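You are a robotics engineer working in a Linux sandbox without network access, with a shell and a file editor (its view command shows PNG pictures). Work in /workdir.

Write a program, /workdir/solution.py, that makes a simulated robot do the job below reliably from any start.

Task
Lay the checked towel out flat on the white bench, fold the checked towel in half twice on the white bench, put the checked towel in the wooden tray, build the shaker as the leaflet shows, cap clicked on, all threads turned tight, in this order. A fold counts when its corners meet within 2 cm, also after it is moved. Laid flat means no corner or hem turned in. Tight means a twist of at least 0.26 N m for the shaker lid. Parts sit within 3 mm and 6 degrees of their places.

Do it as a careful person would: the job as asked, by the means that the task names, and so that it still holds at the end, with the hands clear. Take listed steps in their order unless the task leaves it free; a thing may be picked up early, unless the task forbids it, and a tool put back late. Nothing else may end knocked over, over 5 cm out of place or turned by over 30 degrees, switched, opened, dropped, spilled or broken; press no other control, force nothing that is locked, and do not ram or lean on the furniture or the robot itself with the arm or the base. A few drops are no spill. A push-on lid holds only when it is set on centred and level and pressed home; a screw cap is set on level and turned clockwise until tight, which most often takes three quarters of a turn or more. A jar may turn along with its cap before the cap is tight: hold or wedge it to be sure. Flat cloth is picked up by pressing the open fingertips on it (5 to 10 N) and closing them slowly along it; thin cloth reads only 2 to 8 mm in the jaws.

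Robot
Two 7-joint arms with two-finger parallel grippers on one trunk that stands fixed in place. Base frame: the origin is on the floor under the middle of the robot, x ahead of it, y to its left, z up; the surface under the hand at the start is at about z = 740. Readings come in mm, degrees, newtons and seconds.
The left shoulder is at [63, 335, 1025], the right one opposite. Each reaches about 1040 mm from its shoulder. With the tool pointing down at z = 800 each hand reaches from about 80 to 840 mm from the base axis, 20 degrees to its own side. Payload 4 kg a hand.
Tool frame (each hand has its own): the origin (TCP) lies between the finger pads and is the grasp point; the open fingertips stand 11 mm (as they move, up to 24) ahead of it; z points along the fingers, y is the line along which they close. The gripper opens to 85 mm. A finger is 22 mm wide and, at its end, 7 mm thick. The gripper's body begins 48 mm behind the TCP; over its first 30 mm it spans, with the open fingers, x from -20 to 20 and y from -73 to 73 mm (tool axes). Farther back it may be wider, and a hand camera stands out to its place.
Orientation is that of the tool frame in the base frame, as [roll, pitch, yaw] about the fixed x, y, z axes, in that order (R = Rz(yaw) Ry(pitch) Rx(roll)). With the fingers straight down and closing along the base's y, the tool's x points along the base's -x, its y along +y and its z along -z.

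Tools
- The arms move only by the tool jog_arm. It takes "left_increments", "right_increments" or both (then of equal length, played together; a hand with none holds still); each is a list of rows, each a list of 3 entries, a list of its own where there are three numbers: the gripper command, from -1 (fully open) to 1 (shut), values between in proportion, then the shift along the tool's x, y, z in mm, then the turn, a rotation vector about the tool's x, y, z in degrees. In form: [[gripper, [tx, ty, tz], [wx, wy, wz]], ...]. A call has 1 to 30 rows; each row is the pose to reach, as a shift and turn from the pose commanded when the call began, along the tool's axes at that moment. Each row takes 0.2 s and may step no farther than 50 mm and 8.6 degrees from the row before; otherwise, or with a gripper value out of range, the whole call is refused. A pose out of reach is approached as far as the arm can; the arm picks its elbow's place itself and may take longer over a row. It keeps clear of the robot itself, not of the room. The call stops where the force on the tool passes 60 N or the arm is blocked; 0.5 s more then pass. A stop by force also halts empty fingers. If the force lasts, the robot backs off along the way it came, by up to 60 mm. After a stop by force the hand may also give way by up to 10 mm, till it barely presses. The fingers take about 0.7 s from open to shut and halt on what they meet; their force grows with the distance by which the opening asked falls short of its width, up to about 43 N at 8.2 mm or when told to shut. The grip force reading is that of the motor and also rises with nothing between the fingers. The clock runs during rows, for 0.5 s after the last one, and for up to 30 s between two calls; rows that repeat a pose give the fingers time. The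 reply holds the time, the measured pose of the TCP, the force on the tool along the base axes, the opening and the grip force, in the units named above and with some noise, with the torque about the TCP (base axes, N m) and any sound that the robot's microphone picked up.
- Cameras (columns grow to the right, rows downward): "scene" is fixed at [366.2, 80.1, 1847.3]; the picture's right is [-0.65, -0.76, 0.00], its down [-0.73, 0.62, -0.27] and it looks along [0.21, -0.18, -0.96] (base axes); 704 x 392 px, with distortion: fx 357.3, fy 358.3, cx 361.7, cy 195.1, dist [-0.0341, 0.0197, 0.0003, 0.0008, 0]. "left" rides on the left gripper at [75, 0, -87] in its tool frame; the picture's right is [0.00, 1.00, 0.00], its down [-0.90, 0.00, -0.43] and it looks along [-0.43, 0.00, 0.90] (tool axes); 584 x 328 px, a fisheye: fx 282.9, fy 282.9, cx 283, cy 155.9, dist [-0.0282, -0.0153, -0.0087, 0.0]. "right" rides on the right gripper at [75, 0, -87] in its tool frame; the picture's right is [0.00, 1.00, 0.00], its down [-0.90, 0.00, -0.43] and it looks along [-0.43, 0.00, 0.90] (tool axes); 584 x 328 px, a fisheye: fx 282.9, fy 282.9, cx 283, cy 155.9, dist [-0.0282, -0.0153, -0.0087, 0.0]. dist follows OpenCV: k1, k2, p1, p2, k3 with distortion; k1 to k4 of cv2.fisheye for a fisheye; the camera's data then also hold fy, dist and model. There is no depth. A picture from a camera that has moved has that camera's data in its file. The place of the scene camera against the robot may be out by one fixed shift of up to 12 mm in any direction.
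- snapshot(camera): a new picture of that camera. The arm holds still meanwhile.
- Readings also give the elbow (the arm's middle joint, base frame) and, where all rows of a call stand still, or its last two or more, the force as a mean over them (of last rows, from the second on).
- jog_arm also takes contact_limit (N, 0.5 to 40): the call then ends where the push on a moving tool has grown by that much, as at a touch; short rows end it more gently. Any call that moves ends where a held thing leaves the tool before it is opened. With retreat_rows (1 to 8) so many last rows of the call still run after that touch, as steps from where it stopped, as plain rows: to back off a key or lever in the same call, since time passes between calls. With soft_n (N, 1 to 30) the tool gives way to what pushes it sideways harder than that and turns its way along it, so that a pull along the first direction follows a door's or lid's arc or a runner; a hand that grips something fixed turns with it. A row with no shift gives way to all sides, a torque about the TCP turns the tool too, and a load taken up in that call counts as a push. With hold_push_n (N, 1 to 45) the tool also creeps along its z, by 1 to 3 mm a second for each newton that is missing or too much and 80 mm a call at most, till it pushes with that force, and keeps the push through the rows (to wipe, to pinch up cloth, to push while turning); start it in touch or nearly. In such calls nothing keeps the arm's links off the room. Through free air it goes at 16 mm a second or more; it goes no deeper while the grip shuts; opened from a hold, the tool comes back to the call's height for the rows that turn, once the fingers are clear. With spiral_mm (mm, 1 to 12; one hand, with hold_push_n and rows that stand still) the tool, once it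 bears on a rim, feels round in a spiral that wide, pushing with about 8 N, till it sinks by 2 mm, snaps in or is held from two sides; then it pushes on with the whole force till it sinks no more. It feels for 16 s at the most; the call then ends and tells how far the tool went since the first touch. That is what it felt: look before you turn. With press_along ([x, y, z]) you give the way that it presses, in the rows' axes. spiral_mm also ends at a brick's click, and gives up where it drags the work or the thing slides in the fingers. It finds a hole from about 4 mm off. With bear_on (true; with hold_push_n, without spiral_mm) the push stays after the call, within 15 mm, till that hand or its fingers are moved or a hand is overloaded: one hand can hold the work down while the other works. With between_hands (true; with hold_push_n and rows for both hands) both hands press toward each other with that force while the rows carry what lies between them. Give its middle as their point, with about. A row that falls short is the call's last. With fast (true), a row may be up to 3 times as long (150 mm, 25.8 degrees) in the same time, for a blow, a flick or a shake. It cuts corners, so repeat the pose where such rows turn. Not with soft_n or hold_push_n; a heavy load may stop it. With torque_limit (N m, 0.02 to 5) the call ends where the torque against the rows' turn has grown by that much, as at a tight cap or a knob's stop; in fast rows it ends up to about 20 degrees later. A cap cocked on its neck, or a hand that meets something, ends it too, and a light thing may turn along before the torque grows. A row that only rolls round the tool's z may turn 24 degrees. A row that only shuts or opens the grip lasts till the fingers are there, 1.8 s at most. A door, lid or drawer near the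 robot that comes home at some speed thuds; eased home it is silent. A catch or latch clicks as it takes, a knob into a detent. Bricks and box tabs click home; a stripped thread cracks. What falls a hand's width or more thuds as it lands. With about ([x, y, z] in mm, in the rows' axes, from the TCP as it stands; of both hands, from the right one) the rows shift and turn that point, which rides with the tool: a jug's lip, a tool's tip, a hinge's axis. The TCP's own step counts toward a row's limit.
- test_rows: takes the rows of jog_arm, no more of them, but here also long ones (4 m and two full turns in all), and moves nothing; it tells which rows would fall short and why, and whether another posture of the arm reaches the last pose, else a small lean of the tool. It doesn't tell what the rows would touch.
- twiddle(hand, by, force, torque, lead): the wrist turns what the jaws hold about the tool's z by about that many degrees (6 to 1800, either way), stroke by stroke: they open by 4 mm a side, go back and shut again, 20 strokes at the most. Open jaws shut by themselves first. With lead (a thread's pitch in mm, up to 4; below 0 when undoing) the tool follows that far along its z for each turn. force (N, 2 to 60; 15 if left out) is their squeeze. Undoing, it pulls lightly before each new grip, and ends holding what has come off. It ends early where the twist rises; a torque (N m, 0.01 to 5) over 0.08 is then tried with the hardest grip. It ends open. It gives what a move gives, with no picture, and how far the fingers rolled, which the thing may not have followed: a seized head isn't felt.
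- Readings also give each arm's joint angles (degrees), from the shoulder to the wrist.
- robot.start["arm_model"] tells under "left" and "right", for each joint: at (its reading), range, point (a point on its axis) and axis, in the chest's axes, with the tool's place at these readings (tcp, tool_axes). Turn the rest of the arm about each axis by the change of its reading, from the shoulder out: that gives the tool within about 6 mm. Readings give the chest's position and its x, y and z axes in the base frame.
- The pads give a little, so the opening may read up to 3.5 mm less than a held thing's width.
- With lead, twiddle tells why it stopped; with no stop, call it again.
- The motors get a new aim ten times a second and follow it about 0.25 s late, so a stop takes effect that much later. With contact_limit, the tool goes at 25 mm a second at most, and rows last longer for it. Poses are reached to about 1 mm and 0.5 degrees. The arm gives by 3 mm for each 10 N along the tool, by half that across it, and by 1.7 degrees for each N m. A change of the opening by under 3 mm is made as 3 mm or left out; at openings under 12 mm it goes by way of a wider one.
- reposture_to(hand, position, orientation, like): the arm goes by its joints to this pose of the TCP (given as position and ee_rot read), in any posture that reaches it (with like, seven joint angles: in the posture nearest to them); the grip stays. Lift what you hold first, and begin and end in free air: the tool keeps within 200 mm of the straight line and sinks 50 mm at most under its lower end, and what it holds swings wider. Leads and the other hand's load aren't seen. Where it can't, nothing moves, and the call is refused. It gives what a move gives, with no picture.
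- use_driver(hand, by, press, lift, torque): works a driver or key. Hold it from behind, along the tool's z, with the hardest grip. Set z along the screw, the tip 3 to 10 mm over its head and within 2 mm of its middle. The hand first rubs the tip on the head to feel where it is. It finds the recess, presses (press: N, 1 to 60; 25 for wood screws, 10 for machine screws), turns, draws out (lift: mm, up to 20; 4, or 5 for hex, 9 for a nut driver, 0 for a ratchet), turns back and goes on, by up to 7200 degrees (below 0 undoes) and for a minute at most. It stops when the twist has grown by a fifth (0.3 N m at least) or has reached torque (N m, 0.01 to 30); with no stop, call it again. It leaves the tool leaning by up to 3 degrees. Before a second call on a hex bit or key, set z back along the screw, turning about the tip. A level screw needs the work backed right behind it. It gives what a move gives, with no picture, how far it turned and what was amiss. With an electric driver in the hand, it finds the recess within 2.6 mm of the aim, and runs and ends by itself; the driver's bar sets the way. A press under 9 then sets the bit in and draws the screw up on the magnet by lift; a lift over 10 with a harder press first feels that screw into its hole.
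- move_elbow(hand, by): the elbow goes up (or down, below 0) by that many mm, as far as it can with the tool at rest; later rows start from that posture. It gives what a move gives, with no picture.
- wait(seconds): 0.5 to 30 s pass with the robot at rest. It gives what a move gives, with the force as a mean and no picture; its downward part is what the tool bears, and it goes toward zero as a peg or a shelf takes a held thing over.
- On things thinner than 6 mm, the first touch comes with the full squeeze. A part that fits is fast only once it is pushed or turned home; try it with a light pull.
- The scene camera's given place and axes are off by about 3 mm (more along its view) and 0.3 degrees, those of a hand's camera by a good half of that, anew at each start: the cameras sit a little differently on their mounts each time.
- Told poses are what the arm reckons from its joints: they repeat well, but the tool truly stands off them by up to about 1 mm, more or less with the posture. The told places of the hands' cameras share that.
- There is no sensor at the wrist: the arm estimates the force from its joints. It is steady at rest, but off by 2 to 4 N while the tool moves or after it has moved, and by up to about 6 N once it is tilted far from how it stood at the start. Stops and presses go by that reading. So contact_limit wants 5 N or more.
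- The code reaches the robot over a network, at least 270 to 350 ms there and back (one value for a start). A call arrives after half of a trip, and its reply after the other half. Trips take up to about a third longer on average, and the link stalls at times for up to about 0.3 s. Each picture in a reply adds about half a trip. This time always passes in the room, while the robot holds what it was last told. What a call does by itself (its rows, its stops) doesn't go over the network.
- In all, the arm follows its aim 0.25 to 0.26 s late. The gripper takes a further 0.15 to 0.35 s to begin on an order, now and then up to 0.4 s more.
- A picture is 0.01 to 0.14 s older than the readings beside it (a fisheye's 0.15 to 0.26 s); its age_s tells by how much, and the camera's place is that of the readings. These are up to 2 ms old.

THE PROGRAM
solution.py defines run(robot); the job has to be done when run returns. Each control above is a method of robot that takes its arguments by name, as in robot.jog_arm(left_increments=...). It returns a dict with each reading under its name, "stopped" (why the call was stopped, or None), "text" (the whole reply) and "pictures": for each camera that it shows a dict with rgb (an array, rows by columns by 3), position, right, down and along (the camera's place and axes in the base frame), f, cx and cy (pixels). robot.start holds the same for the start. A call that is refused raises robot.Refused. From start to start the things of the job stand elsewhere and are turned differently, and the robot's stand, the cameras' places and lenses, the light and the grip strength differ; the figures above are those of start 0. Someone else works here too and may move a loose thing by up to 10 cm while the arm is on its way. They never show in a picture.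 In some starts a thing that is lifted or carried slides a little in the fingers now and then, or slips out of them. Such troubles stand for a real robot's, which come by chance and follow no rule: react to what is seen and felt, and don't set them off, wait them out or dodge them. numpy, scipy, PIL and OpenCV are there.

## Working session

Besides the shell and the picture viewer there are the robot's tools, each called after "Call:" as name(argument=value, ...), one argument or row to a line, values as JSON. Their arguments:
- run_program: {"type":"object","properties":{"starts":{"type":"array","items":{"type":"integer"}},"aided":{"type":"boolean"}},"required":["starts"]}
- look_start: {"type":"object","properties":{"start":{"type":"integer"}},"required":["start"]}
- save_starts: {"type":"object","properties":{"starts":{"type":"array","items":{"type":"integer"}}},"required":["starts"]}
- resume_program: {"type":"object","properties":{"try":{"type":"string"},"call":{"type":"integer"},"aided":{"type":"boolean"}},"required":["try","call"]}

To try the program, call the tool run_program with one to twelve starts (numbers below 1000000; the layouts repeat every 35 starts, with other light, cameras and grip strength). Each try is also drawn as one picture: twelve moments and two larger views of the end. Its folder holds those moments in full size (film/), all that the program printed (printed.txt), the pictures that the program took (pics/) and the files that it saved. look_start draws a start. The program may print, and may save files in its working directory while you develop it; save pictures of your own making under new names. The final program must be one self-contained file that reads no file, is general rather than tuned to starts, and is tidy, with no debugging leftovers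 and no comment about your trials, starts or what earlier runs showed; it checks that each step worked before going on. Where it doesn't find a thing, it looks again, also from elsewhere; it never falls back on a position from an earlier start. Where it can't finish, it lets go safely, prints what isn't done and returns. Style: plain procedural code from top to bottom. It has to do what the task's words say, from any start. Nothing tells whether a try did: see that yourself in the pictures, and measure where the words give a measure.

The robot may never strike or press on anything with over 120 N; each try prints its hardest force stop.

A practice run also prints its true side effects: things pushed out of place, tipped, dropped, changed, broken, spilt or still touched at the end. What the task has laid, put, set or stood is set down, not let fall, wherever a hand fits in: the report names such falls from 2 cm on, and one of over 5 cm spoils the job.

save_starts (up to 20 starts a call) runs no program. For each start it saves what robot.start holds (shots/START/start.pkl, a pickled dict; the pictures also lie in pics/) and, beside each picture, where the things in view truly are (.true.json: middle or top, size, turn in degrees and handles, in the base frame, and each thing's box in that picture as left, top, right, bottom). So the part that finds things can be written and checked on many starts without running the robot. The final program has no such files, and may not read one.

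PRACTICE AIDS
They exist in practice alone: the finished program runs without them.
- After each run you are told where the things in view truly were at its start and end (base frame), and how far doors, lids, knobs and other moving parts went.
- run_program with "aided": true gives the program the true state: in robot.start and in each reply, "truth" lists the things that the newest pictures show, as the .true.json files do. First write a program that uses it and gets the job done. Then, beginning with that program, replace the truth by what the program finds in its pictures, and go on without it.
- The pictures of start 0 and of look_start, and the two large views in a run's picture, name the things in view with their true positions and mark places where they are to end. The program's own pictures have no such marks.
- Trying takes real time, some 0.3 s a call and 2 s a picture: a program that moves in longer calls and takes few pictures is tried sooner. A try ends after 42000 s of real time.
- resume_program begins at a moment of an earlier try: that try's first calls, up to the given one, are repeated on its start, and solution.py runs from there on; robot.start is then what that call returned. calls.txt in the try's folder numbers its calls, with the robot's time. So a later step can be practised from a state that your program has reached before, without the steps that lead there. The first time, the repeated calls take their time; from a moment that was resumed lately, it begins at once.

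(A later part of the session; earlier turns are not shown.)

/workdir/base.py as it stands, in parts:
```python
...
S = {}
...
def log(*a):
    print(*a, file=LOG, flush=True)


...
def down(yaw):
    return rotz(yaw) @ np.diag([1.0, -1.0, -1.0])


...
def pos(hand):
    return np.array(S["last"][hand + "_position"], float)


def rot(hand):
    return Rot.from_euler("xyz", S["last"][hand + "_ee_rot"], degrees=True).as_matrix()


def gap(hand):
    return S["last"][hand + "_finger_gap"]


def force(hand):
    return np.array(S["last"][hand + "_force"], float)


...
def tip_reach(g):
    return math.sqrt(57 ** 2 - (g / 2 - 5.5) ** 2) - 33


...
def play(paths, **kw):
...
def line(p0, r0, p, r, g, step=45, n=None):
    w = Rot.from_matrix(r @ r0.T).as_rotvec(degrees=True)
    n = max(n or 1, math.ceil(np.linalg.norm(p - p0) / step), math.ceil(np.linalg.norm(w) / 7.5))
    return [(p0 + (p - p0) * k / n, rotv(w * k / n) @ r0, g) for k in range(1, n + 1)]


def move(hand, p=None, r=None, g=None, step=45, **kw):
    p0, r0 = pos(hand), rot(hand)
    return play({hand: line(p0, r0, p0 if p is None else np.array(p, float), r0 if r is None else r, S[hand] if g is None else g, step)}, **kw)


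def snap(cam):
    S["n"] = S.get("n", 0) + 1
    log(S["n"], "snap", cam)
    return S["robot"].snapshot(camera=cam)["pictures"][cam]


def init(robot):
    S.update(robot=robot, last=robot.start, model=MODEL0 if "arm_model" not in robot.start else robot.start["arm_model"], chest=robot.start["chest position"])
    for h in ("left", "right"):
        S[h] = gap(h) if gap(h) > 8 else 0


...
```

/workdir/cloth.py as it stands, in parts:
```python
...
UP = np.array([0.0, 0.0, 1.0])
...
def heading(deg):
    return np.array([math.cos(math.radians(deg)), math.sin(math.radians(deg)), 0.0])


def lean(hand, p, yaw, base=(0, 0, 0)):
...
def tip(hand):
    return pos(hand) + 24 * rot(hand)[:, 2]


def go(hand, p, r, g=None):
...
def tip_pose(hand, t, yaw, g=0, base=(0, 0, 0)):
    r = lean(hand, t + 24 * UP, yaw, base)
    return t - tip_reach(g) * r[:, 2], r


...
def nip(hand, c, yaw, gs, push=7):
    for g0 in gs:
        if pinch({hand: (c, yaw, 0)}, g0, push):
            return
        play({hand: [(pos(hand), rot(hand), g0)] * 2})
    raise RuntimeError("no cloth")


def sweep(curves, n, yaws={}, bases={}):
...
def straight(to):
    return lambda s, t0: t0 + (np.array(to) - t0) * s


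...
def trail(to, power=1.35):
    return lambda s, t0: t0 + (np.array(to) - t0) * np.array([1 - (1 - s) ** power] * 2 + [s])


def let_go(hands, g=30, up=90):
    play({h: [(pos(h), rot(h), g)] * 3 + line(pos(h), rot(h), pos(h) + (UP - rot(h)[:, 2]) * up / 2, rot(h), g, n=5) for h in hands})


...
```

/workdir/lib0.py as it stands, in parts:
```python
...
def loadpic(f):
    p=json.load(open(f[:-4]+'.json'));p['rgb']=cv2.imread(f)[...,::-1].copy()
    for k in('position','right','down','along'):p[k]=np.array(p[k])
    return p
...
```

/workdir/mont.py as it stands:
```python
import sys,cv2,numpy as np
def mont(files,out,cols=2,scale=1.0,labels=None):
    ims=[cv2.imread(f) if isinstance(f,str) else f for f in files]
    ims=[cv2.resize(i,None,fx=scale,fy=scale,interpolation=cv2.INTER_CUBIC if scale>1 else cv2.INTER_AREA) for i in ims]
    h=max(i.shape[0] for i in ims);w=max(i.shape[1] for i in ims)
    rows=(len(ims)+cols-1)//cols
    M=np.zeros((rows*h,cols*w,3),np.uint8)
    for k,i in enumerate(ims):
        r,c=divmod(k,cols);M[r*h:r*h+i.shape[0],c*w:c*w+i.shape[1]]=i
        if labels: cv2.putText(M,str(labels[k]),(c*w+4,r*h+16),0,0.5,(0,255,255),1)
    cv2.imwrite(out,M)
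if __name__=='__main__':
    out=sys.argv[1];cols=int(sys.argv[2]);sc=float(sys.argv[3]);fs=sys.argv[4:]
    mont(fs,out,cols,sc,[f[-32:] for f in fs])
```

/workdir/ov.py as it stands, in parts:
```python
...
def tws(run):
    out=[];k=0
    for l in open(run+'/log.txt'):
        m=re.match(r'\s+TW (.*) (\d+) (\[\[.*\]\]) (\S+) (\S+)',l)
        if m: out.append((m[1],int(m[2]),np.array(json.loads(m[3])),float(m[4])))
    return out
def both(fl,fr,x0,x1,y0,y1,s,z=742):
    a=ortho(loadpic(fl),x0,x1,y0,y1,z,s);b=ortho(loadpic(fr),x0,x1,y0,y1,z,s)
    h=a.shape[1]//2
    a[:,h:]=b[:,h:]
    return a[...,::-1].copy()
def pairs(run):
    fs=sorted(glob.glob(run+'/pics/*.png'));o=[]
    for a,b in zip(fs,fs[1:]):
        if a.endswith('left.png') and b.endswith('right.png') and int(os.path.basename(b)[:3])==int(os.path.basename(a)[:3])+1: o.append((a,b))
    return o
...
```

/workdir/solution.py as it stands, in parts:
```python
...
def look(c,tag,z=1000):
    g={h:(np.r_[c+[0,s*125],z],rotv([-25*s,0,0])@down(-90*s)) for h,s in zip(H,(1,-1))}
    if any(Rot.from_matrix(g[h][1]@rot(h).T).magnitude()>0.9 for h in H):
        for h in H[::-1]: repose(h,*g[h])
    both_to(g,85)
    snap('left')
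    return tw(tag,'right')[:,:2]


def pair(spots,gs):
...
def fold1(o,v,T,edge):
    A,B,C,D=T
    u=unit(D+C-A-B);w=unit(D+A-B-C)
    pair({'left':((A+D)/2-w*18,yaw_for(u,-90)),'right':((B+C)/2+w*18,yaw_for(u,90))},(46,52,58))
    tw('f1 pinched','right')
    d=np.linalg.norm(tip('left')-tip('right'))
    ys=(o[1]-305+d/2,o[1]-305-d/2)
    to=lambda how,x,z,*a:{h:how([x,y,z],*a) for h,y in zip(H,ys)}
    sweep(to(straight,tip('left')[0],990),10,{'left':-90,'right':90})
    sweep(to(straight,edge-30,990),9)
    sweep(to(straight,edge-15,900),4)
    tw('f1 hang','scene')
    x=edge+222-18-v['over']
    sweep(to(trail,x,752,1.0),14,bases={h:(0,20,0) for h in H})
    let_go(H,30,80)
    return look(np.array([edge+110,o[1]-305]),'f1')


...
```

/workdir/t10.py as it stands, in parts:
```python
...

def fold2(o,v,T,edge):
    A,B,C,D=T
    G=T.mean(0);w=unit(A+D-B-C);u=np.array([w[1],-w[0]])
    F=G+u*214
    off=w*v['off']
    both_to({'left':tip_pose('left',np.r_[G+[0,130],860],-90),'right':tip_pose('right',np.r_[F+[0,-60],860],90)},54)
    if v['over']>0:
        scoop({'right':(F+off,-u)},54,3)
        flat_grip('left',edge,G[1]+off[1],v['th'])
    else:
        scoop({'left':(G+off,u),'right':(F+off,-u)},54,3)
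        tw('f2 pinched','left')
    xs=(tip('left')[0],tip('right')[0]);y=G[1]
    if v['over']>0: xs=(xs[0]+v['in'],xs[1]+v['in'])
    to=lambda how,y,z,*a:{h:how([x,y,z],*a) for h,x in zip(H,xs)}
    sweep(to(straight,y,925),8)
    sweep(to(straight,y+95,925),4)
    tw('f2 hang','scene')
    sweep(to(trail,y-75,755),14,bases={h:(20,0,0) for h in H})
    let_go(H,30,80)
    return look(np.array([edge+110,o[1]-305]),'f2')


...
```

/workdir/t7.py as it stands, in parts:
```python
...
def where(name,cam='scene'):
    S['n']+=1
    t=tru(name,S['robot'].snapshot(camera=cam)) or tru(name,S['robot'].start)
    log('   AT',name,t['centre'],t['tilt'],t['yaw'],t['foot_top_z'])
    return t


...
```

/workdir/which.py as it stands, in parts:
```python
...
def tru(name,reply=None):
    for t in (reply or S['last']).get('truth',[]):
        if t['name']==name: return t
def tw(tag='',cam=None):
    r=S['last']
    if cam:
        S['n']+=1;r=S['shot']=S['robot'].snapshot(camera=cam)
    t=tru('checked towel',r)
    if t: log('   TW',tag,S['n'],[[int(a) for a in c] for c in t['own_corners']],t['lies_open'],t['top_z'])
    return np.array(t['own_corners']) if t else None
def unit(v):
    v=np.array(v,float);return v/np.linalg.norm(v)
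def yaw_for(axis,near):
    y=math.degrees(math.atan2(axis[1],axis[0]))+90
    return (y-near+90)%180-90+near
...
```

View /tmp/m.png

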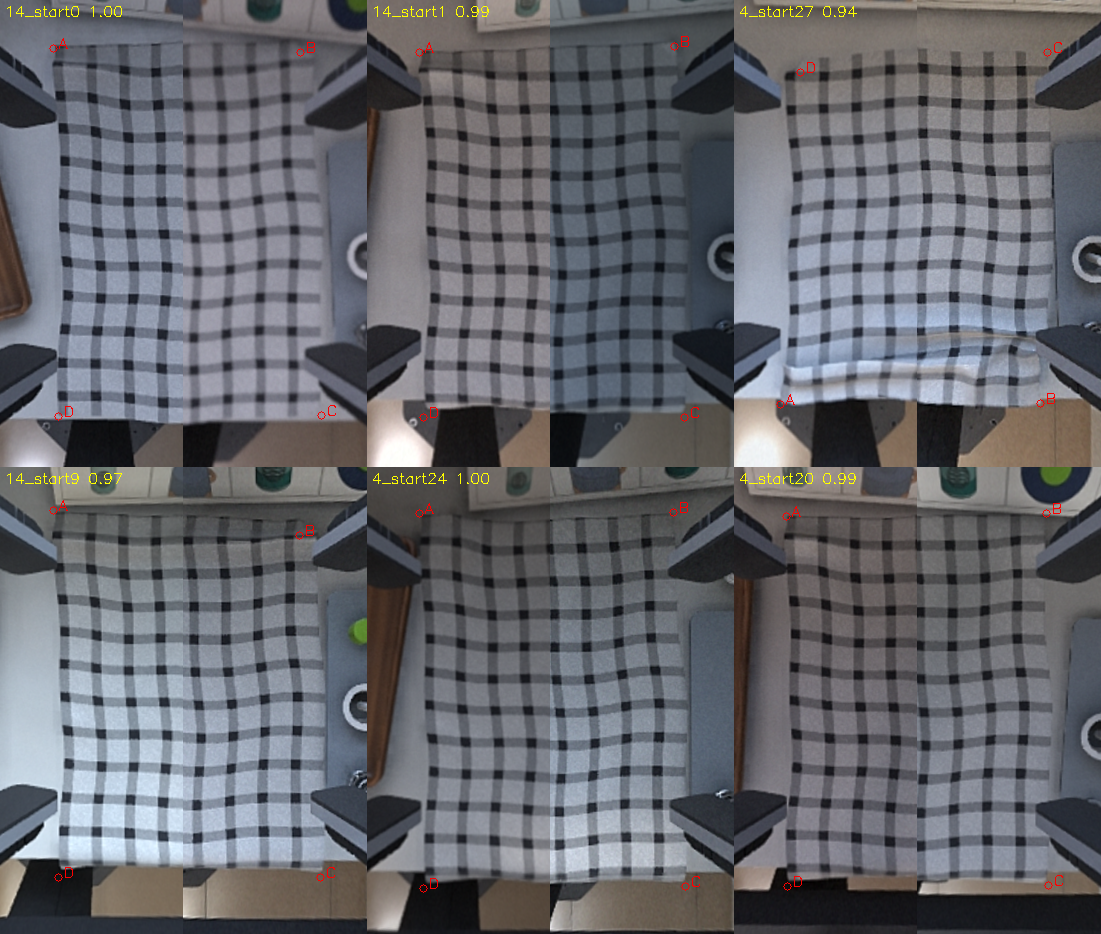

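```bash
cd /workdir
ls runs/014_start20/pics | grep png | tr '\n' ' '; grep -n "snap\|TW" runs/014_start20/log.txt | cut -c1-40 | tr '\n' ';'; cat runs/014_start20/calls.txt | sed -n 60,110p | cut -c1-80
```

```text
000_left.png 000_right.png 000_scene.png 006_left.png 007_right.png 022_left.png 023_right.png 031_right.png 035_scene.png 039_scene.png 045_left.png 046_right.png 054_right.png 059_scene.png 064_left.png 065_right.png 075_left.png 078_left.png 081_scene.png 086_left.png 087_right.png 088_scene.png 092_left.png 095_left.png 097_right.png 099_scene.png 102_left.png 9:5 snap left;10:   TW start 6 [[247, -7, 744], [486, ;31:16 snap left;32:   TW l1 17 [[547, 9, 741], [559, -30;42:   TW l2 pinched 22 [[528, 7, 741], [;47:   TW l2 hang 25 [[223, -1, 984], [21;52:   TW laid 28 [[617, 1, 741], [618, -;61:33 snap left;62:   TW flat 34 [[655, 0, 741], [659, -;72:   TW f1 pinched 39 [[644, 0, 741], [;79:   TW f1 hang 43 [[222, 18, 692], [22;86:47 snap left;87:   TW f1 48 [[213, 20, 729], [210, -2;97:   TW flat open 56 [[216, 21, 719], [;100:   TW flat shut 58 [[194, -5, 717], ;105:   TW f2 hang 61 [[224, -44, 766], [;112:65 snap left;113:   TW f2 66 [[225, -89, 740], [223, ;117:   TW flat open 71 [[226, -89, 741],;120:   TW flat shut 73 [[206, -96, 695],;122:   TW t up 75 [[329, -142, 932], [35;124:   TW t hang 77 [[307, 252, 932], [3;128:   TW stowed 80 [[534, 225, 799], [5;60 153.6 s jog_arm
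61 153.9 s snapshot
62 157.7 s jog_arm
63 161.5 s jog_arm
64 164.2 s jog_arm
65 164.5 s snapshot
66 164.9 s snapshot
67 165.4 s snapshot
68 167.0 s jog_arm
69 170.1 s jog_arm
70 173.1 s jog_arm
71 173.5 s snapshot
72 176.6 s jog_arm
73 176.9 s snapshot
74 180.5 s jog_arm
75 180.8 s snapshot
76 184.7 s jog_arm
77 185.0 s snapshot
78 189.1 s jog_arm
79 193.7 s jog_arm
80 194.1 s snapshot
```

```bash
cd /workdir && cd runs/014_start20/pics && python3 /workdir/mont.py /tmp/m.png 3 0.8 064_left.png 075_left.png 078_left.png 081_scene.png 086_left.png 087_right.png 092_left.png 095_left.png 097_right.png; cd ..; cat film/ 2>/dev/null; ls film; sed -n 87,113p log.txt | cut -c1-230
```

```text
00_0s.png
01_32s.png
02_43s.png
03_62s.png
04_77s.png
05_85s.png
06_104s.png
07_117s.png
08_132s.png
09_154s.png
10_165s.png
11_194s.png
   TW f1 48 [[213, 20, 729], [210, -295, 729], [210, -301, 733], [212, 11, 738]] 0.51 760.0
49 t 130.1 w1384 l [210.8, -12.0, 884.6] [180.0, 0.1, -89.9] F [1.1, -0.4, 0.0] M [0.07, 0.25, -0.09] gap 54.5 0.1 q [63, 21, -4, 114, 2, 45, 22] el [135, 196, 1417] 
49 t 130.1 w1384 r [424.1, -202.7, 882.9] [-179.8, -0.1, 90.3] F [-0.6, 1.2, 0.2] M [-0.16, -0.15, 0.04] gap 54.5 0.1 q [20, 23, 1, 112, -1, 46, 72] el [214, -280, 1413] 
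50 t 132.0 w1388 r [415.4, -143.1, 818.5] [-177.1, -0.1, 89.2] F [1.3, 0.7, -0.6] M [-0.17, 0.11, 0.07] gap 54.5 0.1 q [28, 33, 2, 111, -4, 39, 66] el [263, -229, 1379] 
51 t 133.8 w1393 r [414.6, -143.4, 767.6] [-177.0, 0.0, 89.7] F [1.0, 0.1, 1.0] M [0.0, 0.02, 0.12] gap 54.5 0.1 q [27, 39, 1, 112, -4, 31, 66] el [297, -215, 1353] 
52 t 136.9 w1414 r [401.4, -142.6, 765.9] [-172.5, -0.1, 89.5] F [5.4, -0.1, 6.9] M [-0.04, -0.03, 0.02] gap 12.0 1.6 q [25, 40, -1, 110, -5, 36, 67] el [308, -220, 1347] 
53 t 139.5 w1445 r [399.1, -142.4, 765.5] [-171.6, 0.1, 89.5] F [2.9, -0.4, 6.2] M [0.05, 0.33, -0.05] gap 2.4 31.6 q [25, 40, -1, 110, -5, 37, 67] el [310, -220, 1345] 
   NIP scoop [('right', 2.4)]
54 t 141.8 w1475 l [227.7, -140.2, 820.2] [-158.0, -0.1, -89.9] F [-0.1, 0.4, 0.0] M [0.0, 0.11, -0.18] gap 80.4 0.0 q [92, 40, 12, 100, 22, 39, -10] el [57, 58, 1346] 
55 t 144.1 w1501 l [259.9, -141.5, 750.0] [-158.1, -0.1, -89.9] F [-3.4, -0.4, -0.6] M [-0.02, -0.22, -0.18] gap 80.8 0.9 q [88, 49, 13, 100, 24, 30, -10] el [75, 14, 1302] 
   TW flat open 56 [[216, 21, 719], [214, -293, 712], [211, -299, 716], [209, 11, 727]] 0.46 760.0
57 t 147.5 w1545 l [230.9, -141.5, 768.8] [-157.8, 0.1, -90.1] F [2.6, 1.1, 1.8] M [-0.14, 0.01, -0.11] gap 3.6 11.9 q [92, 46, 13, 101, 24, 33, -13] el [55, 25, 1315] 
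   NIP flat 3.6
   TW flat shut 58 [[194, -5, 717], [215, -280, 704], [209, -283, 708], [196, -16, 723]] 0.44 769.0
59 t 151.2 w1586 l [239.6, -142.6, 948.5] [179.9, 0.1, -90.0] F [1.9, 1.1, -1.8] M [-0.08, 0.22, -0.05] gap 3.6 11.2 q [66, 32, -6, 82, 3, 66, 18] el [156, 132, 1384] 
59 t 151.2 w1586 r [391.9, -141.2, 944.9] [-180.0, -0.2, 89.5] F [0.4, 0.0, -1.0] M [-0.1, 0.05, 0.13] gap 2.0 31.9 q [29, 16, 0, 107, 0, 56, 60] el [167, -276, 1428] 
60 t 153.6 w1610 l [240.7, -45.6, 948.4] [180.0, 0.1, -90.0] F [1.0, -0.5, -1.0] M [-0.02, 0.24, 0.01] gap 3.6 10.8 q [59, 21, -6, 100, 3, 59, 23] el [141, 205, 1418] 
60 t 153.6 w1610 r [394.6, -46.9, 948.7] [179.9, 0.1, 89.3] F [-0.3, -0.5, 0.1] M [-0.03, 0.1, 0.0] gap 2.0 31.6 q [40, 23, 0, 96, 0, 61, 49] el [189, -229, 1412] 
   TW f2 hang 61 [[224, -44, 766], [218, -71, 825], [208, -88, 831], [210, -31, 820]] 0.22 945.0
62 t 157.7 w1662 l [240.2, -224.9, 778.3] [-179.9, 19.8, -90.2] F [2.4, 0.9, 3.6] M [-0.24, 0.13, -0.17] gap 3.6 11.8 q [74, 68, -3, 43, 8, 88, 13] el [174, -43, 1182] 
62 t 157.7 w1662 r [393.3, -224.3, 778.1] [-179.7, -20.0, 89.6] F [-0.7, 1.4, 1.1] M [-0.08, 0.16, 0.19] gap 2.4 31.4 q [-16, 37, -21, 127, -24, 18, 111] el [303, -404, 1360] 
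63 t 161.5 w1706 l [239.0, -238.6, 855.9] [-180.0, 20.0, -90.3] F [0.3, -0.2, -0.3] M [0.13, 0.13, -0.04] gap 30.4 0.1 q [74, 67, -3, 31, 8, 101, 14] el [169, -41, 1191] 
63 t 161.5 w1706 r [394.5, -238.4, 855.5] [-179.9, -20.0, 89.6] F [0.3, -0.5, -2.2] M [0.16, 0.02, -0.06] gap 30.4 0.2 q [-16, 25, -18, 124, -23, 35, 108] el [225, -385, 1408] 
64 t 164.2 w1714 l [349.4, -20.2, 999.6] [-179.9, -25.1, -90.1] F [0.2, 0.0, -1.8] M [-0.14, 0.03, -0.05] gap 85.3 0.0 q [24, 13, -16, 107, -22, 46, 65] el [148, 297, 1435] 
64 t 164.2 w1714 r [349.1, -269.6, 1000.4] [179.9, -25.1, 89.9] F [0.6, 0.9, -1.3] M [0.06, -0.1, 0.04] gap 84.8 0.0 q [-29, 4, -16, 117, -25, 66, 115] el [85, -350, 1444] 
65 snap left
   TW f2 66 [[225, -89, 740], [223, -166, 740], [203, -248, 735], [203, -92, 730]] 0.32 781.0
```

View /tmp/m.png

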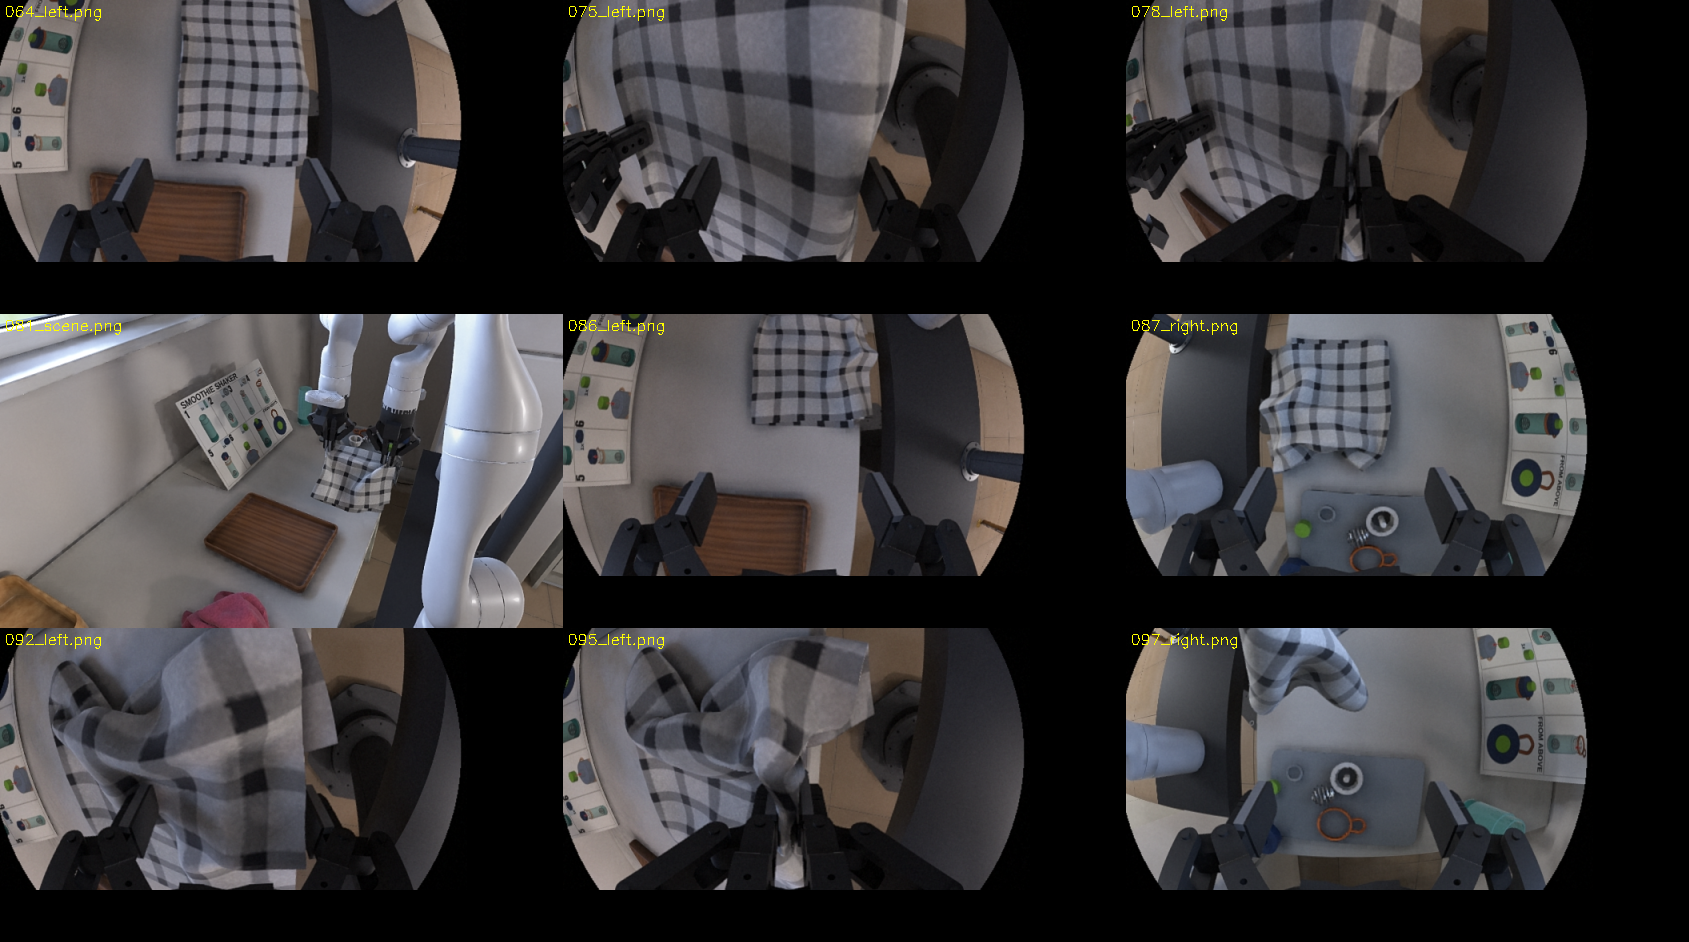

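```bash
cd /workdir && cat runs/014_start20/pics/064_left.json; python3 -c "
import pickle
s=pickle.load(open('shots/0/start.pkl','rb'));print({k:(v if k!='rgb' else v.shape) for k,v in s['pictures']['left'].items()});print({k:(v if k!='rgb' else v.shape) for k,v in s['pictures']['scene'].items()})"
cat > see.py <<'E'
PITCH = 39.0


def project(pic, points):
    d = np.asarray(points, float) - pic["position"]
    x, y, z = d @ np.array(pic["right"]), d @ np.array(pic["down"]), d @ np.array(pic["along"])
    r = np.hypot(x, y) + 1e-9
    t = np.arctan2(r, z)
    k = pic["dist"]
    if pic["model"] == "fisheye":
        bent = t * (1 + k[0] * t ** 2 + k[1] * t ** 4 + k[2] * t ** 6 + k[3] * t ** 8)
    else:
        a = np.tan(np.minimum(t, 1.2))
        bent = a * (1 + k[0] * a ** 2 + k[1] * a ** 4 + k[4] * a ** 6)
    bent = np.where(t > 1.05, 99, bent)
    return np.stack([pic["cx"] + pic["f"] * bent * x / r, pic["cy"] + pic["fy"] * bent * y / r], -1)


def sample(pic, points, image=None):
    uv = project(pic, points).astype(np.float32)
    image = pic["rgb"] if image is None else image
    flat = uv.reshape(-1, uv.shape[-2] if uv.ndim > 1 else 1, 2)
    out = cv2.remap(image.astype(np.float32), flat[..., 0], flat[..., 1], cv2.INTER_LINEAR, borderValue=(math.nan,) * 3)
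    return out.reshape(uv.shape[:-1] + image.shape[2:])


def grid(centre, half, z, step):
    a = np.arange(-half, half + step / 2, step)
    x, y = np.meshgrid(centre[0] + a, centre[1] + a, indexing="ij")
    return np.stack([x, y, np.full_like(x, z)], -1)


def dark_checks(pic, z):
    points = grid(np.array(pic["position"]) + 60 * np.array(pic["along"]), 330, z, 2.0)
    grey = sample(pic, points).mean(-1)
    seen = np.isfinite(grey)
    grey = cv2.GaussianBlur(np.where(seen, grey, 0), (0, 0), 1.3)
    lows = (grey <= cv2.erode(grey, np.ones((9, 9)))) & (cv2.erode(seen.astype(np.uint8), np.ones((11, 11))) > 0)
    lows[:12] = lows[-12:] = lows[:, :12] = lows[:, -12:] = False
    turn = np.arange(24) * math.pi / 12
    found = []
    for i, j in np.argwhere(lows):
        ring = grey[np.round(i + 8 * np.cos(turn)).astype(int), np.round(j + 8 * np.sin(turn)).astype(int)]
        if grey[i, j] < 0.62 * np.median(ring) and np.percentile(ring, 20) > 1.35 * grey[i, j]:
            weight = np.maximum(0.6 * grey[i, j] + 0.4 * np.percentile(ring, 20) - grey[i - 4:i + 5, j - 4:j + 5], 0)
            found.append(np.tensordot(weight, points[i - 4:i + 5, j - 4:j + 5, :2]) / weight.sum())
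    return found


def lattice(pics, z):
    dots = []
    for pic in pics:
        for p in dark_checks(pic, z):
            twin = [k for k, q in enumerate(dots) if np.linalg.norm(p - q) < 12]
            if twin:
                dots[twin[0]] = (dots[twin[0]] + p) / 2
            else:
                dots.append(p)
    dots = np.array(dots).reshape(-1, 2)
    best, tried = {}, set()
    for seed in range(len(dots)):
        d = dots - dots[seed]
        d = d[abs(np.linalg.norm(d, axis=1) - PITCH) < 5]
        if seed in tried or len(d) != 4:
            continue
        axes = np.array([d[d[:, 0].argmax()], d[d[:, 1].argmax()]])
        if abs(np.linalg.det(axes)) < 0.85 * PITCH ** 2:
            continue
        cells, used, todo = {(0, 0): dots[seed]}, {seed}, [(0, 0)]
        for i, j in todo:
            for step in ((1, 0), (-1, 0), (0, 1), (0, -1)):
                cell = (i + step[0], j + step[1])
                miss = np.linalg.norm(dots - cells[i, j] - step @ axes, axis=1)
                k = miss.argmin()
                if cell not in cells and k not in used and miss[k] < 11:
                    cells[cell] = dots[k]
                    used.add(k)
                    todo.append(cell)
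        tried |= used
        best = max(best, cells, key=len)
    return best
E
cat > vt.py <<'E'
import math,cv2,numpy as np
from ov import *
exec(open('/workdir/see.py').read())
def states(runs,tags):
    for run in runs:
        T=[t for t in tws(run) if t[0] in('start','l1','flat','f1','f2')]
        for t,(a,b) in zip(T,pairs(run)):
            if t[0] in tags: yield run,t,a,b
E
cat > /tmp/v.py <<'E'
import sys;sys.path.insert(0,'/workdir')
from vt import *
import time
ims=[];lab=[]
for run,t,a,b in states(['runs/014_start%d'%s for s in (0,1,9,24)],('flat','f1')):
    t0=time.time();L=lattice([loadpic(a),loadpic(b)],742);dt=time.time()-t0
    c=t[2].mean(0) if t[0]=='flat' else t[2].mean(0)+[120,0,0];s=1.3;x1=c[0]+260;y1=c[1]+200
    im=both(a,b,c[0]-260,x1,c[1]-200,y1,s)
    P=lambda p:(int((y1-p[1])/s),int((x1-p[0])/s))
    for k,p in L.items(): cv2.circle(im,P(p),4,(0,255,0),1)
    for n,p in zip('ABCD',t[2]): cv2.circle(im,P(p),4,(0,0,255),1)
    ims.append(im);lab.append('%s %d %.2f'%(run[-7:],len(L),dt))
mont(ims,'/tmp/m.png',4,1.0,lab)
E
python3 /tmp/v.py
```

```text
{"position": [351.9, -52.8, 1111.1], "right": [-1.0, 0.0015, 0.0008], "down": [0.0015, 1.0, 0.0074], "along": [-0.0008, 0.0074, -1.0], "f": 282.9, "cx": 283.0, "cy": 155.9, "fy": 282.9, "dist": [-0.0282, -0.0153, -0.0087, 0.0], "model": "fisheye", "age_s": 0.158}{'position': array([ 382.4,   59.3, 1228.1]), 'right': array([-1.2e-03,  1.0e+00, -6.0e-04]), 'down': array([0.9023, 0.0014, 0.4311]), 'along': array([ 4.311e-01, -1.000e-04, -9.023e-01]), 'f': 282.9, 'cx': 283.0, 'cy': 155.9, 'fy': 282.9, 'dist': array([-0.0282, -0.0153, -0.0087,  0.    ]), 'model': 'fisheye', 'age_s': 0.218, 'rgb': (328, 584, 3)}
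{'position': array([ 366.2,   80.1, 1847.3]), 'right': array([-0.646 , -0.7634,  0.    ]), 'down': array([-0.734 ,  0.6211, -0.2747]), 'along': array([ 0.2097, -0.1775, -0.9615]), 'f': 357.3, 'cx': 361.7, 'cy': 195.1, 'fy': 358.3, 'dist': array([-0.0341,  0.0197,  0.0003,  0.0008,  0.    ]), 'model': 'radial', 'age_s': 0.036, 'rgb': (392, 704, 3)}
```

View /tmp/m.png

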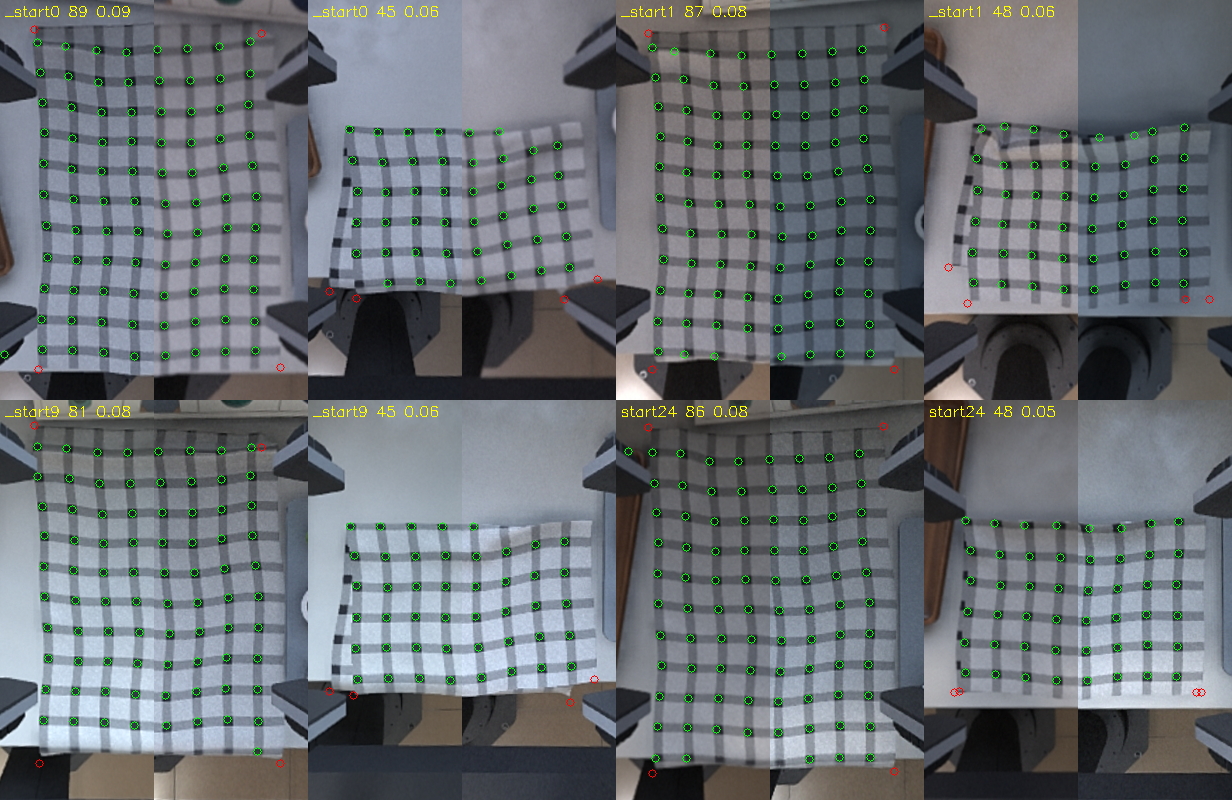

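```bash
cd /workdir && cat > /tmp/v.py <<'E'
import sys;sys.path.insert(0,'/workdir')
from vt import *
np.set_printoptions(precision=1,suppress=True,linewidth=200)
acc=[]
for run,t,a,b in states(['runs/014_start%d'%s for s in (0,1,9,24,20)],('flat',)):
    L=lattice([loadpic(a),loadpic(b)],742)
    I=np.array(list(L));ci=np.bincount(I[:,0]-I[:,0].min());cj=np.bincount(I[:,1]-I[:,1].min())
    i1=I[:,0].min()+np.where(ci>=4)[0].max();j1=I[:,1].min()+np.where(cj>=5)[0].max()
    G=np.full((11,8,2),np.nan)
    for (i,j),p in L.items():
        if 0<=i1-i<11 and 0<=j1-j<8: G[i1-i,j1-j]=p
    acc.append(G-G[5,3])
    lines=open(run+'/log.txt').read().split('\n')
    k=[n for n,l in enumerate(lines) if 'TW f1 pinched' in l][0]
    P=[np.array(json.loads(re.search(r'(\[.*?\])',l)[1])) for l in lines[k-3:k-1]]
    print(run,'pinch-dot x: left',P[0][0]-G[5,0,0],'right',P[1][0]-G[5,7,0],'A',t[2][0,:2]-G[0,0],'B',t[2][1,:2]-G[0,7],'C',t[2][2,:2]-G[9,7],'D',t[2][3,:2]-G[9,0])
    print('   gaps',lines[k-1])
    print('   left col steps',-np.diff(G[:,0,0]),'right',-np.diff(G[:,7,0]))
M=np.nanmean(acc,0);print(M[...,0]);print(M[...,1])
E
python3 /tmp/v.py 2>/dev/null
```

```text
runs/014_start0 pinch-dot x: left -6.131515979362916 right -4.829773628745556 A [17.5  5. ] B [ 11.3 -14.5] C [-60.9 -33.8] D [-65.3   3.8]
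   gaps    NIP 46 [('left', 4.0, 6.3), ('right', 2.1, 42.7)]
   left col steps [38.7 39.1 39.1 39.8 40.  41.2 40.6 40.3 40.5 39.8] right [40.8 40.5 39.7 39.8 40.3 40.7 40.5 40.2 40.3 39. ]
runs/014_start1 pinch-dot x: left -2.4758051221047026 right 3.5030401571369794 A [18.8  4.9] B [ 28.8 -28.2] C [-58.7 -32.6] D [-62.9   7. ]
   gaps    NIP 46 [('left', 2.1, 39.5), ('right', 3.1, 4.5)]
   left col steps [37.8 38.4 39.3 39.2 40.  40.3 39.9 40.1 40.2 39.1] right [38.8 39.  38.5 39.1 40.2 40.2 40.5 40.4 40.8 37.6]
runs/014_start9 pinch-dot x: left 2.9614635086693397 right -10.926476516331661 A [28.1  3.5] B [  0.5 -13.4] C [-55.1 -29.1] D [-56.6   5.8]
   gaps    NIP 46 [('left', 2.7, 7.7), ('right', 2.7, 5.4)]
   left col steps [38.7 38.9 38.3 39.1 39.8 40.5 39.7 40.1 40.2  nan] right [35.4 39.3 39.5 39.  39.8 40.8 40.6 40.2 40.9 39.3]
runs/014_start24 pinch-dot x: left 4.889480410937438 right 6.048017887517517 A [31.9  5.3] B [ 35.1 -31.3] C [-58.6 -31.1] D [-60.9   6.8]
   gaps    NIP 46 [('left', 2.8, 10.9), ('right', 2.8, 14.9)]
   left col steps [40.  38.4 39.4 39.7 39.6 40.5 39.6 39.7 40.2 41.2] right [38.7 37.4 38.4 39.1 39.4 40.6 40.2 40.2 40.3 40.2]
runs/014_start20 pinch-dot x: left 0.44764510579301486 right 8.096169489753436 A [22.6  2.9] B [ 31.7 -34.7] C [-55.7 -33.2] D [-62.3   3.3]
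   gaps    NIP 46 [('left', 3.2, 5.8), ('right', 2.4, 31.7)]
   left col steps [39.4 39.6 39.3 39.9 39.9 40.4 40.2 40.2 40.3  nan] right [39.7 39.7 39.3 40.3 40.5 40.4 40.3 38.7 40.6 39. ]
[[ 204.8  201.2  195.2  193.7  196.   197.1  198.6  202.9]
 [ 165.9  161.9  154.6  154.2  156.3  156.5  159.2  164.2]
 [ 127.   121.8  115.3  115.7  116.8  116.3  120.2  125. ]
 [  87.9   81.4   76.5   77.3   77.2   76.9   81.6   86. ]
 [  48.4   41.7   38.3   38.7   37.5   37.7   43.4   46.5]
 [   8.5    1.9    0.3    0.    -2.    -1.     4.8    6.5]
 [ -32.1  -37.7  -38.3  -39.4  -41.7  -39.5  -34.1  -34.1]
 [ -72.1  -76.7  -77.3  -79.6  -81.7  -78.3  -73.3  -74.5]
 [-112.1 -115.7 -116.6 -119.9 -121.6 -117.  -112.9 -114.4]
 [-152.4 -154.7 -156.8 -160.7 -161.  -156.1 -153.1 -155. ]
 [-192.5 -194.8 -195.9 -201.2 -199.  -195.4 -194.  -194. ]]
[[ 125.7   90.9   50.2   11.   -29.1  -69.1 -109.1 -148.4]
 [ 123.6   86.1   47.     7.4  -32.6  -71.9 -111.3 -149.6]
 [ 119.1   82.2   43.2    4.5  -34.5  -73.1 -111.5 -148.6]
 [ 117.1   80.6   42.2    4.1  -34.4  -73.  -111.6 -149.5]
 [ 118.1   81.5   42.5    3.4  -36.1  -75.5 -115.4 -154. ]
 [ 117.6   79.6   39.8    0.   -40.2  -79.9 -119.6 -158.4]
 [ 114.6   76.3   36.1   -3.4  -42.6  -81.6 -119.8 -157.6]
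 [ 113.4   75.7   37.1   -1.4  -40.3  -78.9 -117.6 -155.3]
 [ 116.8   79.5   40.9    1.9  -37.9  -77.3 -116.6 -155.5]
 [ 119.9   81.9   42.7    2.5  -38.3  -78.4 -118.1 -156.9]
 [ 119.7   82.6   42.2    0.7  -40.9  -78.6 -117.9 -157. ]]
```

```bash
cd /workdir
sed -n 44,50p runs/014_start20/calls.txt
python3 - <<'E'
s=open('/workdir/t10.py').read()
head=s[:s.index('def fold2(')]
open('/workdir/tc.py','w').write(head)
E
cat > t11.py <<'E'
def side_grip(edge,cy,phi=34,bite=26):
    x=edge-17
    r=tip_pose('left',np.array([x,cy-bite,738]),0,0,(-phi,0,0))[1]
    c=r[:,1]*np.sign(r[2,1])
    def at(y,z,g):
        return np.array([x,y,z])+c*g/2-r[:,2]*tip_reach(g)-np.array([c[0]*g/2,0,0]),r,g
    p=at(cy+14,712,70)
    go('left',p[0]+UP*80,r,70)
    play({'left':line(pos('left'),rot('left'),*p,n=4)+line(p[0],r,*at(cy-12,712,70),n=2)+[at(cy-12,712,70)]})
    tw('side open','left')
    play({'left':[at(cy-12-(bite-12)*s,712+27*s,70-57*s) for s in np.arange(1,7)/6]+[at(cy-bite,742,0)]*4})
    log('   NIP side',gap('left'))
    tw('side shut','left')


def via(*points):
    def curve(s,t0):
        P=np.array([t0,*points],float);d=np.r_[0,np.cumsum(np.linalg.norm(np.diff(P,axis=0),axis=1))]
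        return np.array([np.interp(s*d[-1],d,P[:,k]) for k in range(3)])
    return curve


def fold2(o,v,T,edge):
    A,B,C,D=T
    cy=(A[1]+D[1])/2;hem=(A[0]+D[0])/2
    M=np.array([hem+222-22,cy-36])
    go('left',[edge+20,cy+120,900],lean('left',np.array([edge+20,cy+120,900]),0,(-30,0,0)),70)
    go('right',np.r_[M+[0,-40],850],down(0),46)
    nip('right',M,0,(46,52,58))
    side_grip(edge,cy)
    xl=tip('left')[0];xr=tip('right')[0]-3
    yb=o[1]-305+70
    bases={'left':(-22,0,0),'right':(0,8,0)}
    sweep({'left':via([xl,yb+75,900],[xl,yb+45,1052]),'right':via([xr,yb+60,875],[xr,yb+45,1022])},16,bases=bases)
    tw('f2 hang','right')
    sweep({'left':via([xl,yb-20,1015],[xl,yb-170,882]),'right':via([xr,yb-20,985],[xr,yb-170,852])},14,bases=bases)
    T=tw('f2 turn','left')
    snap('right')
    b=(T[1]+T[2])[:2]/2
    dx=b[0]-hem
    arc=lambda x,R:[[x+dx*a/90,b[1]-156+R*math.sin(math.radians(a)),752+(R-8)*math.cos(math.radians(a))] for a in(15,30,45,60,75,90)]
    sweep({'left':via(*arc(xl,130)),'right':via(*arc(xr,104))},14,bases={'left':(-34,0,0)})
    tw('f2 down','left')
    p,r=pos('left'),rot('left')
    play({'left':[(p,r,22)]*3+line(p,r,p+[0,40,12],r,22,n=4)+line(p+[0,40,12],r,p+[0,60,90],r,22,n=3)})
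    tw('f2 left off','right')
    h='right';play({h:[(pos(h),rot(h),0)]*2})
    f=float(np.clip(5+force(h)[2],4,14))
    play({h:[(pos(h),rot(h),0)]*3+[(pos(h)+np.array([0,22*g/45,0]),rot(h),g) for g in (13,13,19,25,31,37,43,43)]},hold_push_n=f)
    let_go([h],43,140)
    snap('right')
    return tw('f2','left')[:,:2]


def stow(o,v,T,edge):
    t=tru('linen tray',S['robot'].snapshot(camera='scene')) or tru('linen tray',S['robot'].start);S['n']+=1
    m=T.mean(0)
    move('right',np.r_[o+[-100,-440],1020])
    d=heading(t['yaw']+90);e=np.cross(UP,d);tc=np.r_[t['top'][:2],0]
    side_grip(edge,m[1],bite=30)
    sweep({'left':via(tip('left')+[40,10,120],tip('left')+[90,-10,275])},12,bases={'left':(-10,0,0)})
    tw('t up','right')
    end=tc-d*100+e*48;k=unit(tc-end)
    sweep({'left':straight(end+k*235+UP*1015)},12,{'left':t['yaw']+90})
    tw('t hang','scene')
    sweep({'left':trail(end+UP*762)},16,bases={'left':-d*20})
    tw('t down','left')
    let_go(['left'],22,200)
    log('   >> tray',t['top'],t['yaw'])
    tw('stowed','left')


def main(robot):
    T=tw('f1','left')[:,:2]
    o=np.array(tru('white bench',S['shot'])['top'][:2]);edge=o[0]-340
    T=fold2(o,{},T,edge)
    stow(o,{},T,edge)
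E
cat base.py which.py cloth.py tc.py t11.py > solution.py && python3 -c "import ast;ast.parse(open('solution.py').read())"
```

```text
44 122.5 s jog_arm
45 125.3 s jog_arm
46 127.1 s jog_arm
47 127.4 s snapshot
48 127.9 s snapshot
49 130.1 s jog_arm
50 132.0 s jog_arm
```

Call:
resume_program(
  try="runs/014_start20",
  call=46,
  aided=true,
)

```text
start 20: the program ran to its end; ended at 127 s after 0 calls; force stops 0; side effects: none; picture: runs/015_start20/film.png
truly, at the start (base frame, mm): checked towel middle [454.0, -170.0, 743.0], its own corners [[247.0, -7.0, 744.0], [486.0, -179.0, 743.0], [623.0, -348.0, 741.0], [388.0, -153.0, 742.0]], 57% lying open; white bench top [580.0, 160.0, 740.0], turned -90.0 degrees; linen tray top [465.0, 153.0, 746.0], turned -93.0 degrees; shaker bottle middle [637.0, -453.0, 815.0], turned 126.0 degrees; wire mixing ball middle [359.0, -403.0, 767.0], turned -75.0 degrees; strainer middle [398.0, -375.0, 767.0], turned -94.0 degrees; carry ring middle [390.0, -458.0, 752.0], turned -94.0 degrees; shaker lid middle [245.0, -492.0, 763.0], turned 131.0 degrees; spout cap middle [268.0, -394.0, 758.0], turned 14.0 degrees; grey draining board middle [395.0, -416.0, 746.0], turned -94.0 degrees; wooden tray middle [465.0, 153.0, 752.0], turned -93.0 degrees; shaker leaflet middle [762.0, -171.0, 873.0], turned -93.0 degrees
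truly, at the end (base frame, mm): checked towel middle [318.0, -145.0, 741.0], its own corners [[213.0, 20.0, 729.0], [210.0, -295.0, 729.0], [210.0, -301.0, 733.0], [212.0, 11.0, 738.0]], 51% lying open; white bench top [580.0, 160.0, 740.0], turned -90.0 degrees; linen tray top [465.0, 153.0, 746.0], turned -93.0 degrees; shaker bottle middle [637.0, -453.0, 815.0], turned 126.0 degrees; wire mixing ball middle [359.0, -403.0, 767.0], turned -75.0 degrees; strainer middle [398.0, -375.0, 767.0], turned -94.0 degrees; carry ring middle [390.0, -458.0, 752.0], turned -94.0 degrees; shaker lid middle [245.0, -492.0, 763.0], turned 131.0 degrees; spout cap middle [268.0, -394.0, 758.0], turned 14.0 degrees; grey draining board middle [395.0, -416.0, 746.0], turned -94.0 degrees; wooden tray middle [465.0, 153.0, 752.0], turned -93.0 degrees
EXC KeyError: 'n'
```

```bash
cd /workdir && sed -i 's/    S.update(robot=robot, last=robot.start,/    S.update(n=0, robot=robot, last=robot.start,/' base.py && python3 - <<'E'
s=open('tc.py').read()
s=s.replace("""    snap('left')
    return tw(tag,'right')[:,:2]""","""    a=snap('left')
    T=tw(tag,'right')[:,:2]
    S['pics']=[a,S['shot']['pictures']['right']]
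    return T""")
s=s.replace("""    pair({'left':((A+D)/2-w*18,yaw_for(u,-90)),'right':((B+C)/2+w*18,yaw_for(u,90))},(46,52,58))
""","""    L=lattice(S['pics'],742);I=np.array(list(L))
    i1=max(i for i in I[:,0] if (I[:,0]==i).sum()>=4);j1=max(j for j in I[:,1] if (I[:,1]==j).sum()>=5)
    a,b=L[i1-5,j1],L[i1-5,j1-7];w=unit(a-b);u=np.array([w[1],-w[0]])
    log('   >> mid',a,b)
    pair({'left':(a+u*4-w*13,yaw_for(u,-90)),'right':(b+u*5-w*14,yaw_for(u,90))},(44,50,56))
    snap('left')
""")
s=s.replace("""    sweep(to(straight,edge-30,990),9)
    sweep(to(straight,edge-15,900),4)""","""    sweep(to(straight,edge-50,990),9)
    sweep(to(straight,edge-25,900),4)""")
open('tc.py','w').write(s)
s=open('t11.py').read()
s=s.replace("""    T=tw('f1','left')[:,:2]
    o=np.array(tru('white bench',S['shot'])['top'][:2]);edge=o[0]-340
""","""    a=snap('left');T=tw('resumed','right')[:,:2];S['pics']=[a,S['shot']['pictures']['right']]
    o=np.array(tru('white bench',S['shot'])['top'][:2]);edge=o[0]-340
    if tru('checked towel',S['shot'])['lies_open']>0.8: T=fold1(o,{'over':28},T,edge)
""")
open('t11.py','w').write(s)
E
sed -n 30,35p runs/014_start0/calls.txt; cat base.py which.py see.py cloth.py tc.py t11.py > solution.py && python3 -c "import ast;ast.parse(open('solution.py').read())"
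```

```text
30 78.2 s jog_arm
31 80.6 s jog_arm
32 83.6 s jog_arm
33 84.0 s snapshot
34 84.5 s snapshot
35 87.0 s jog_arm
```

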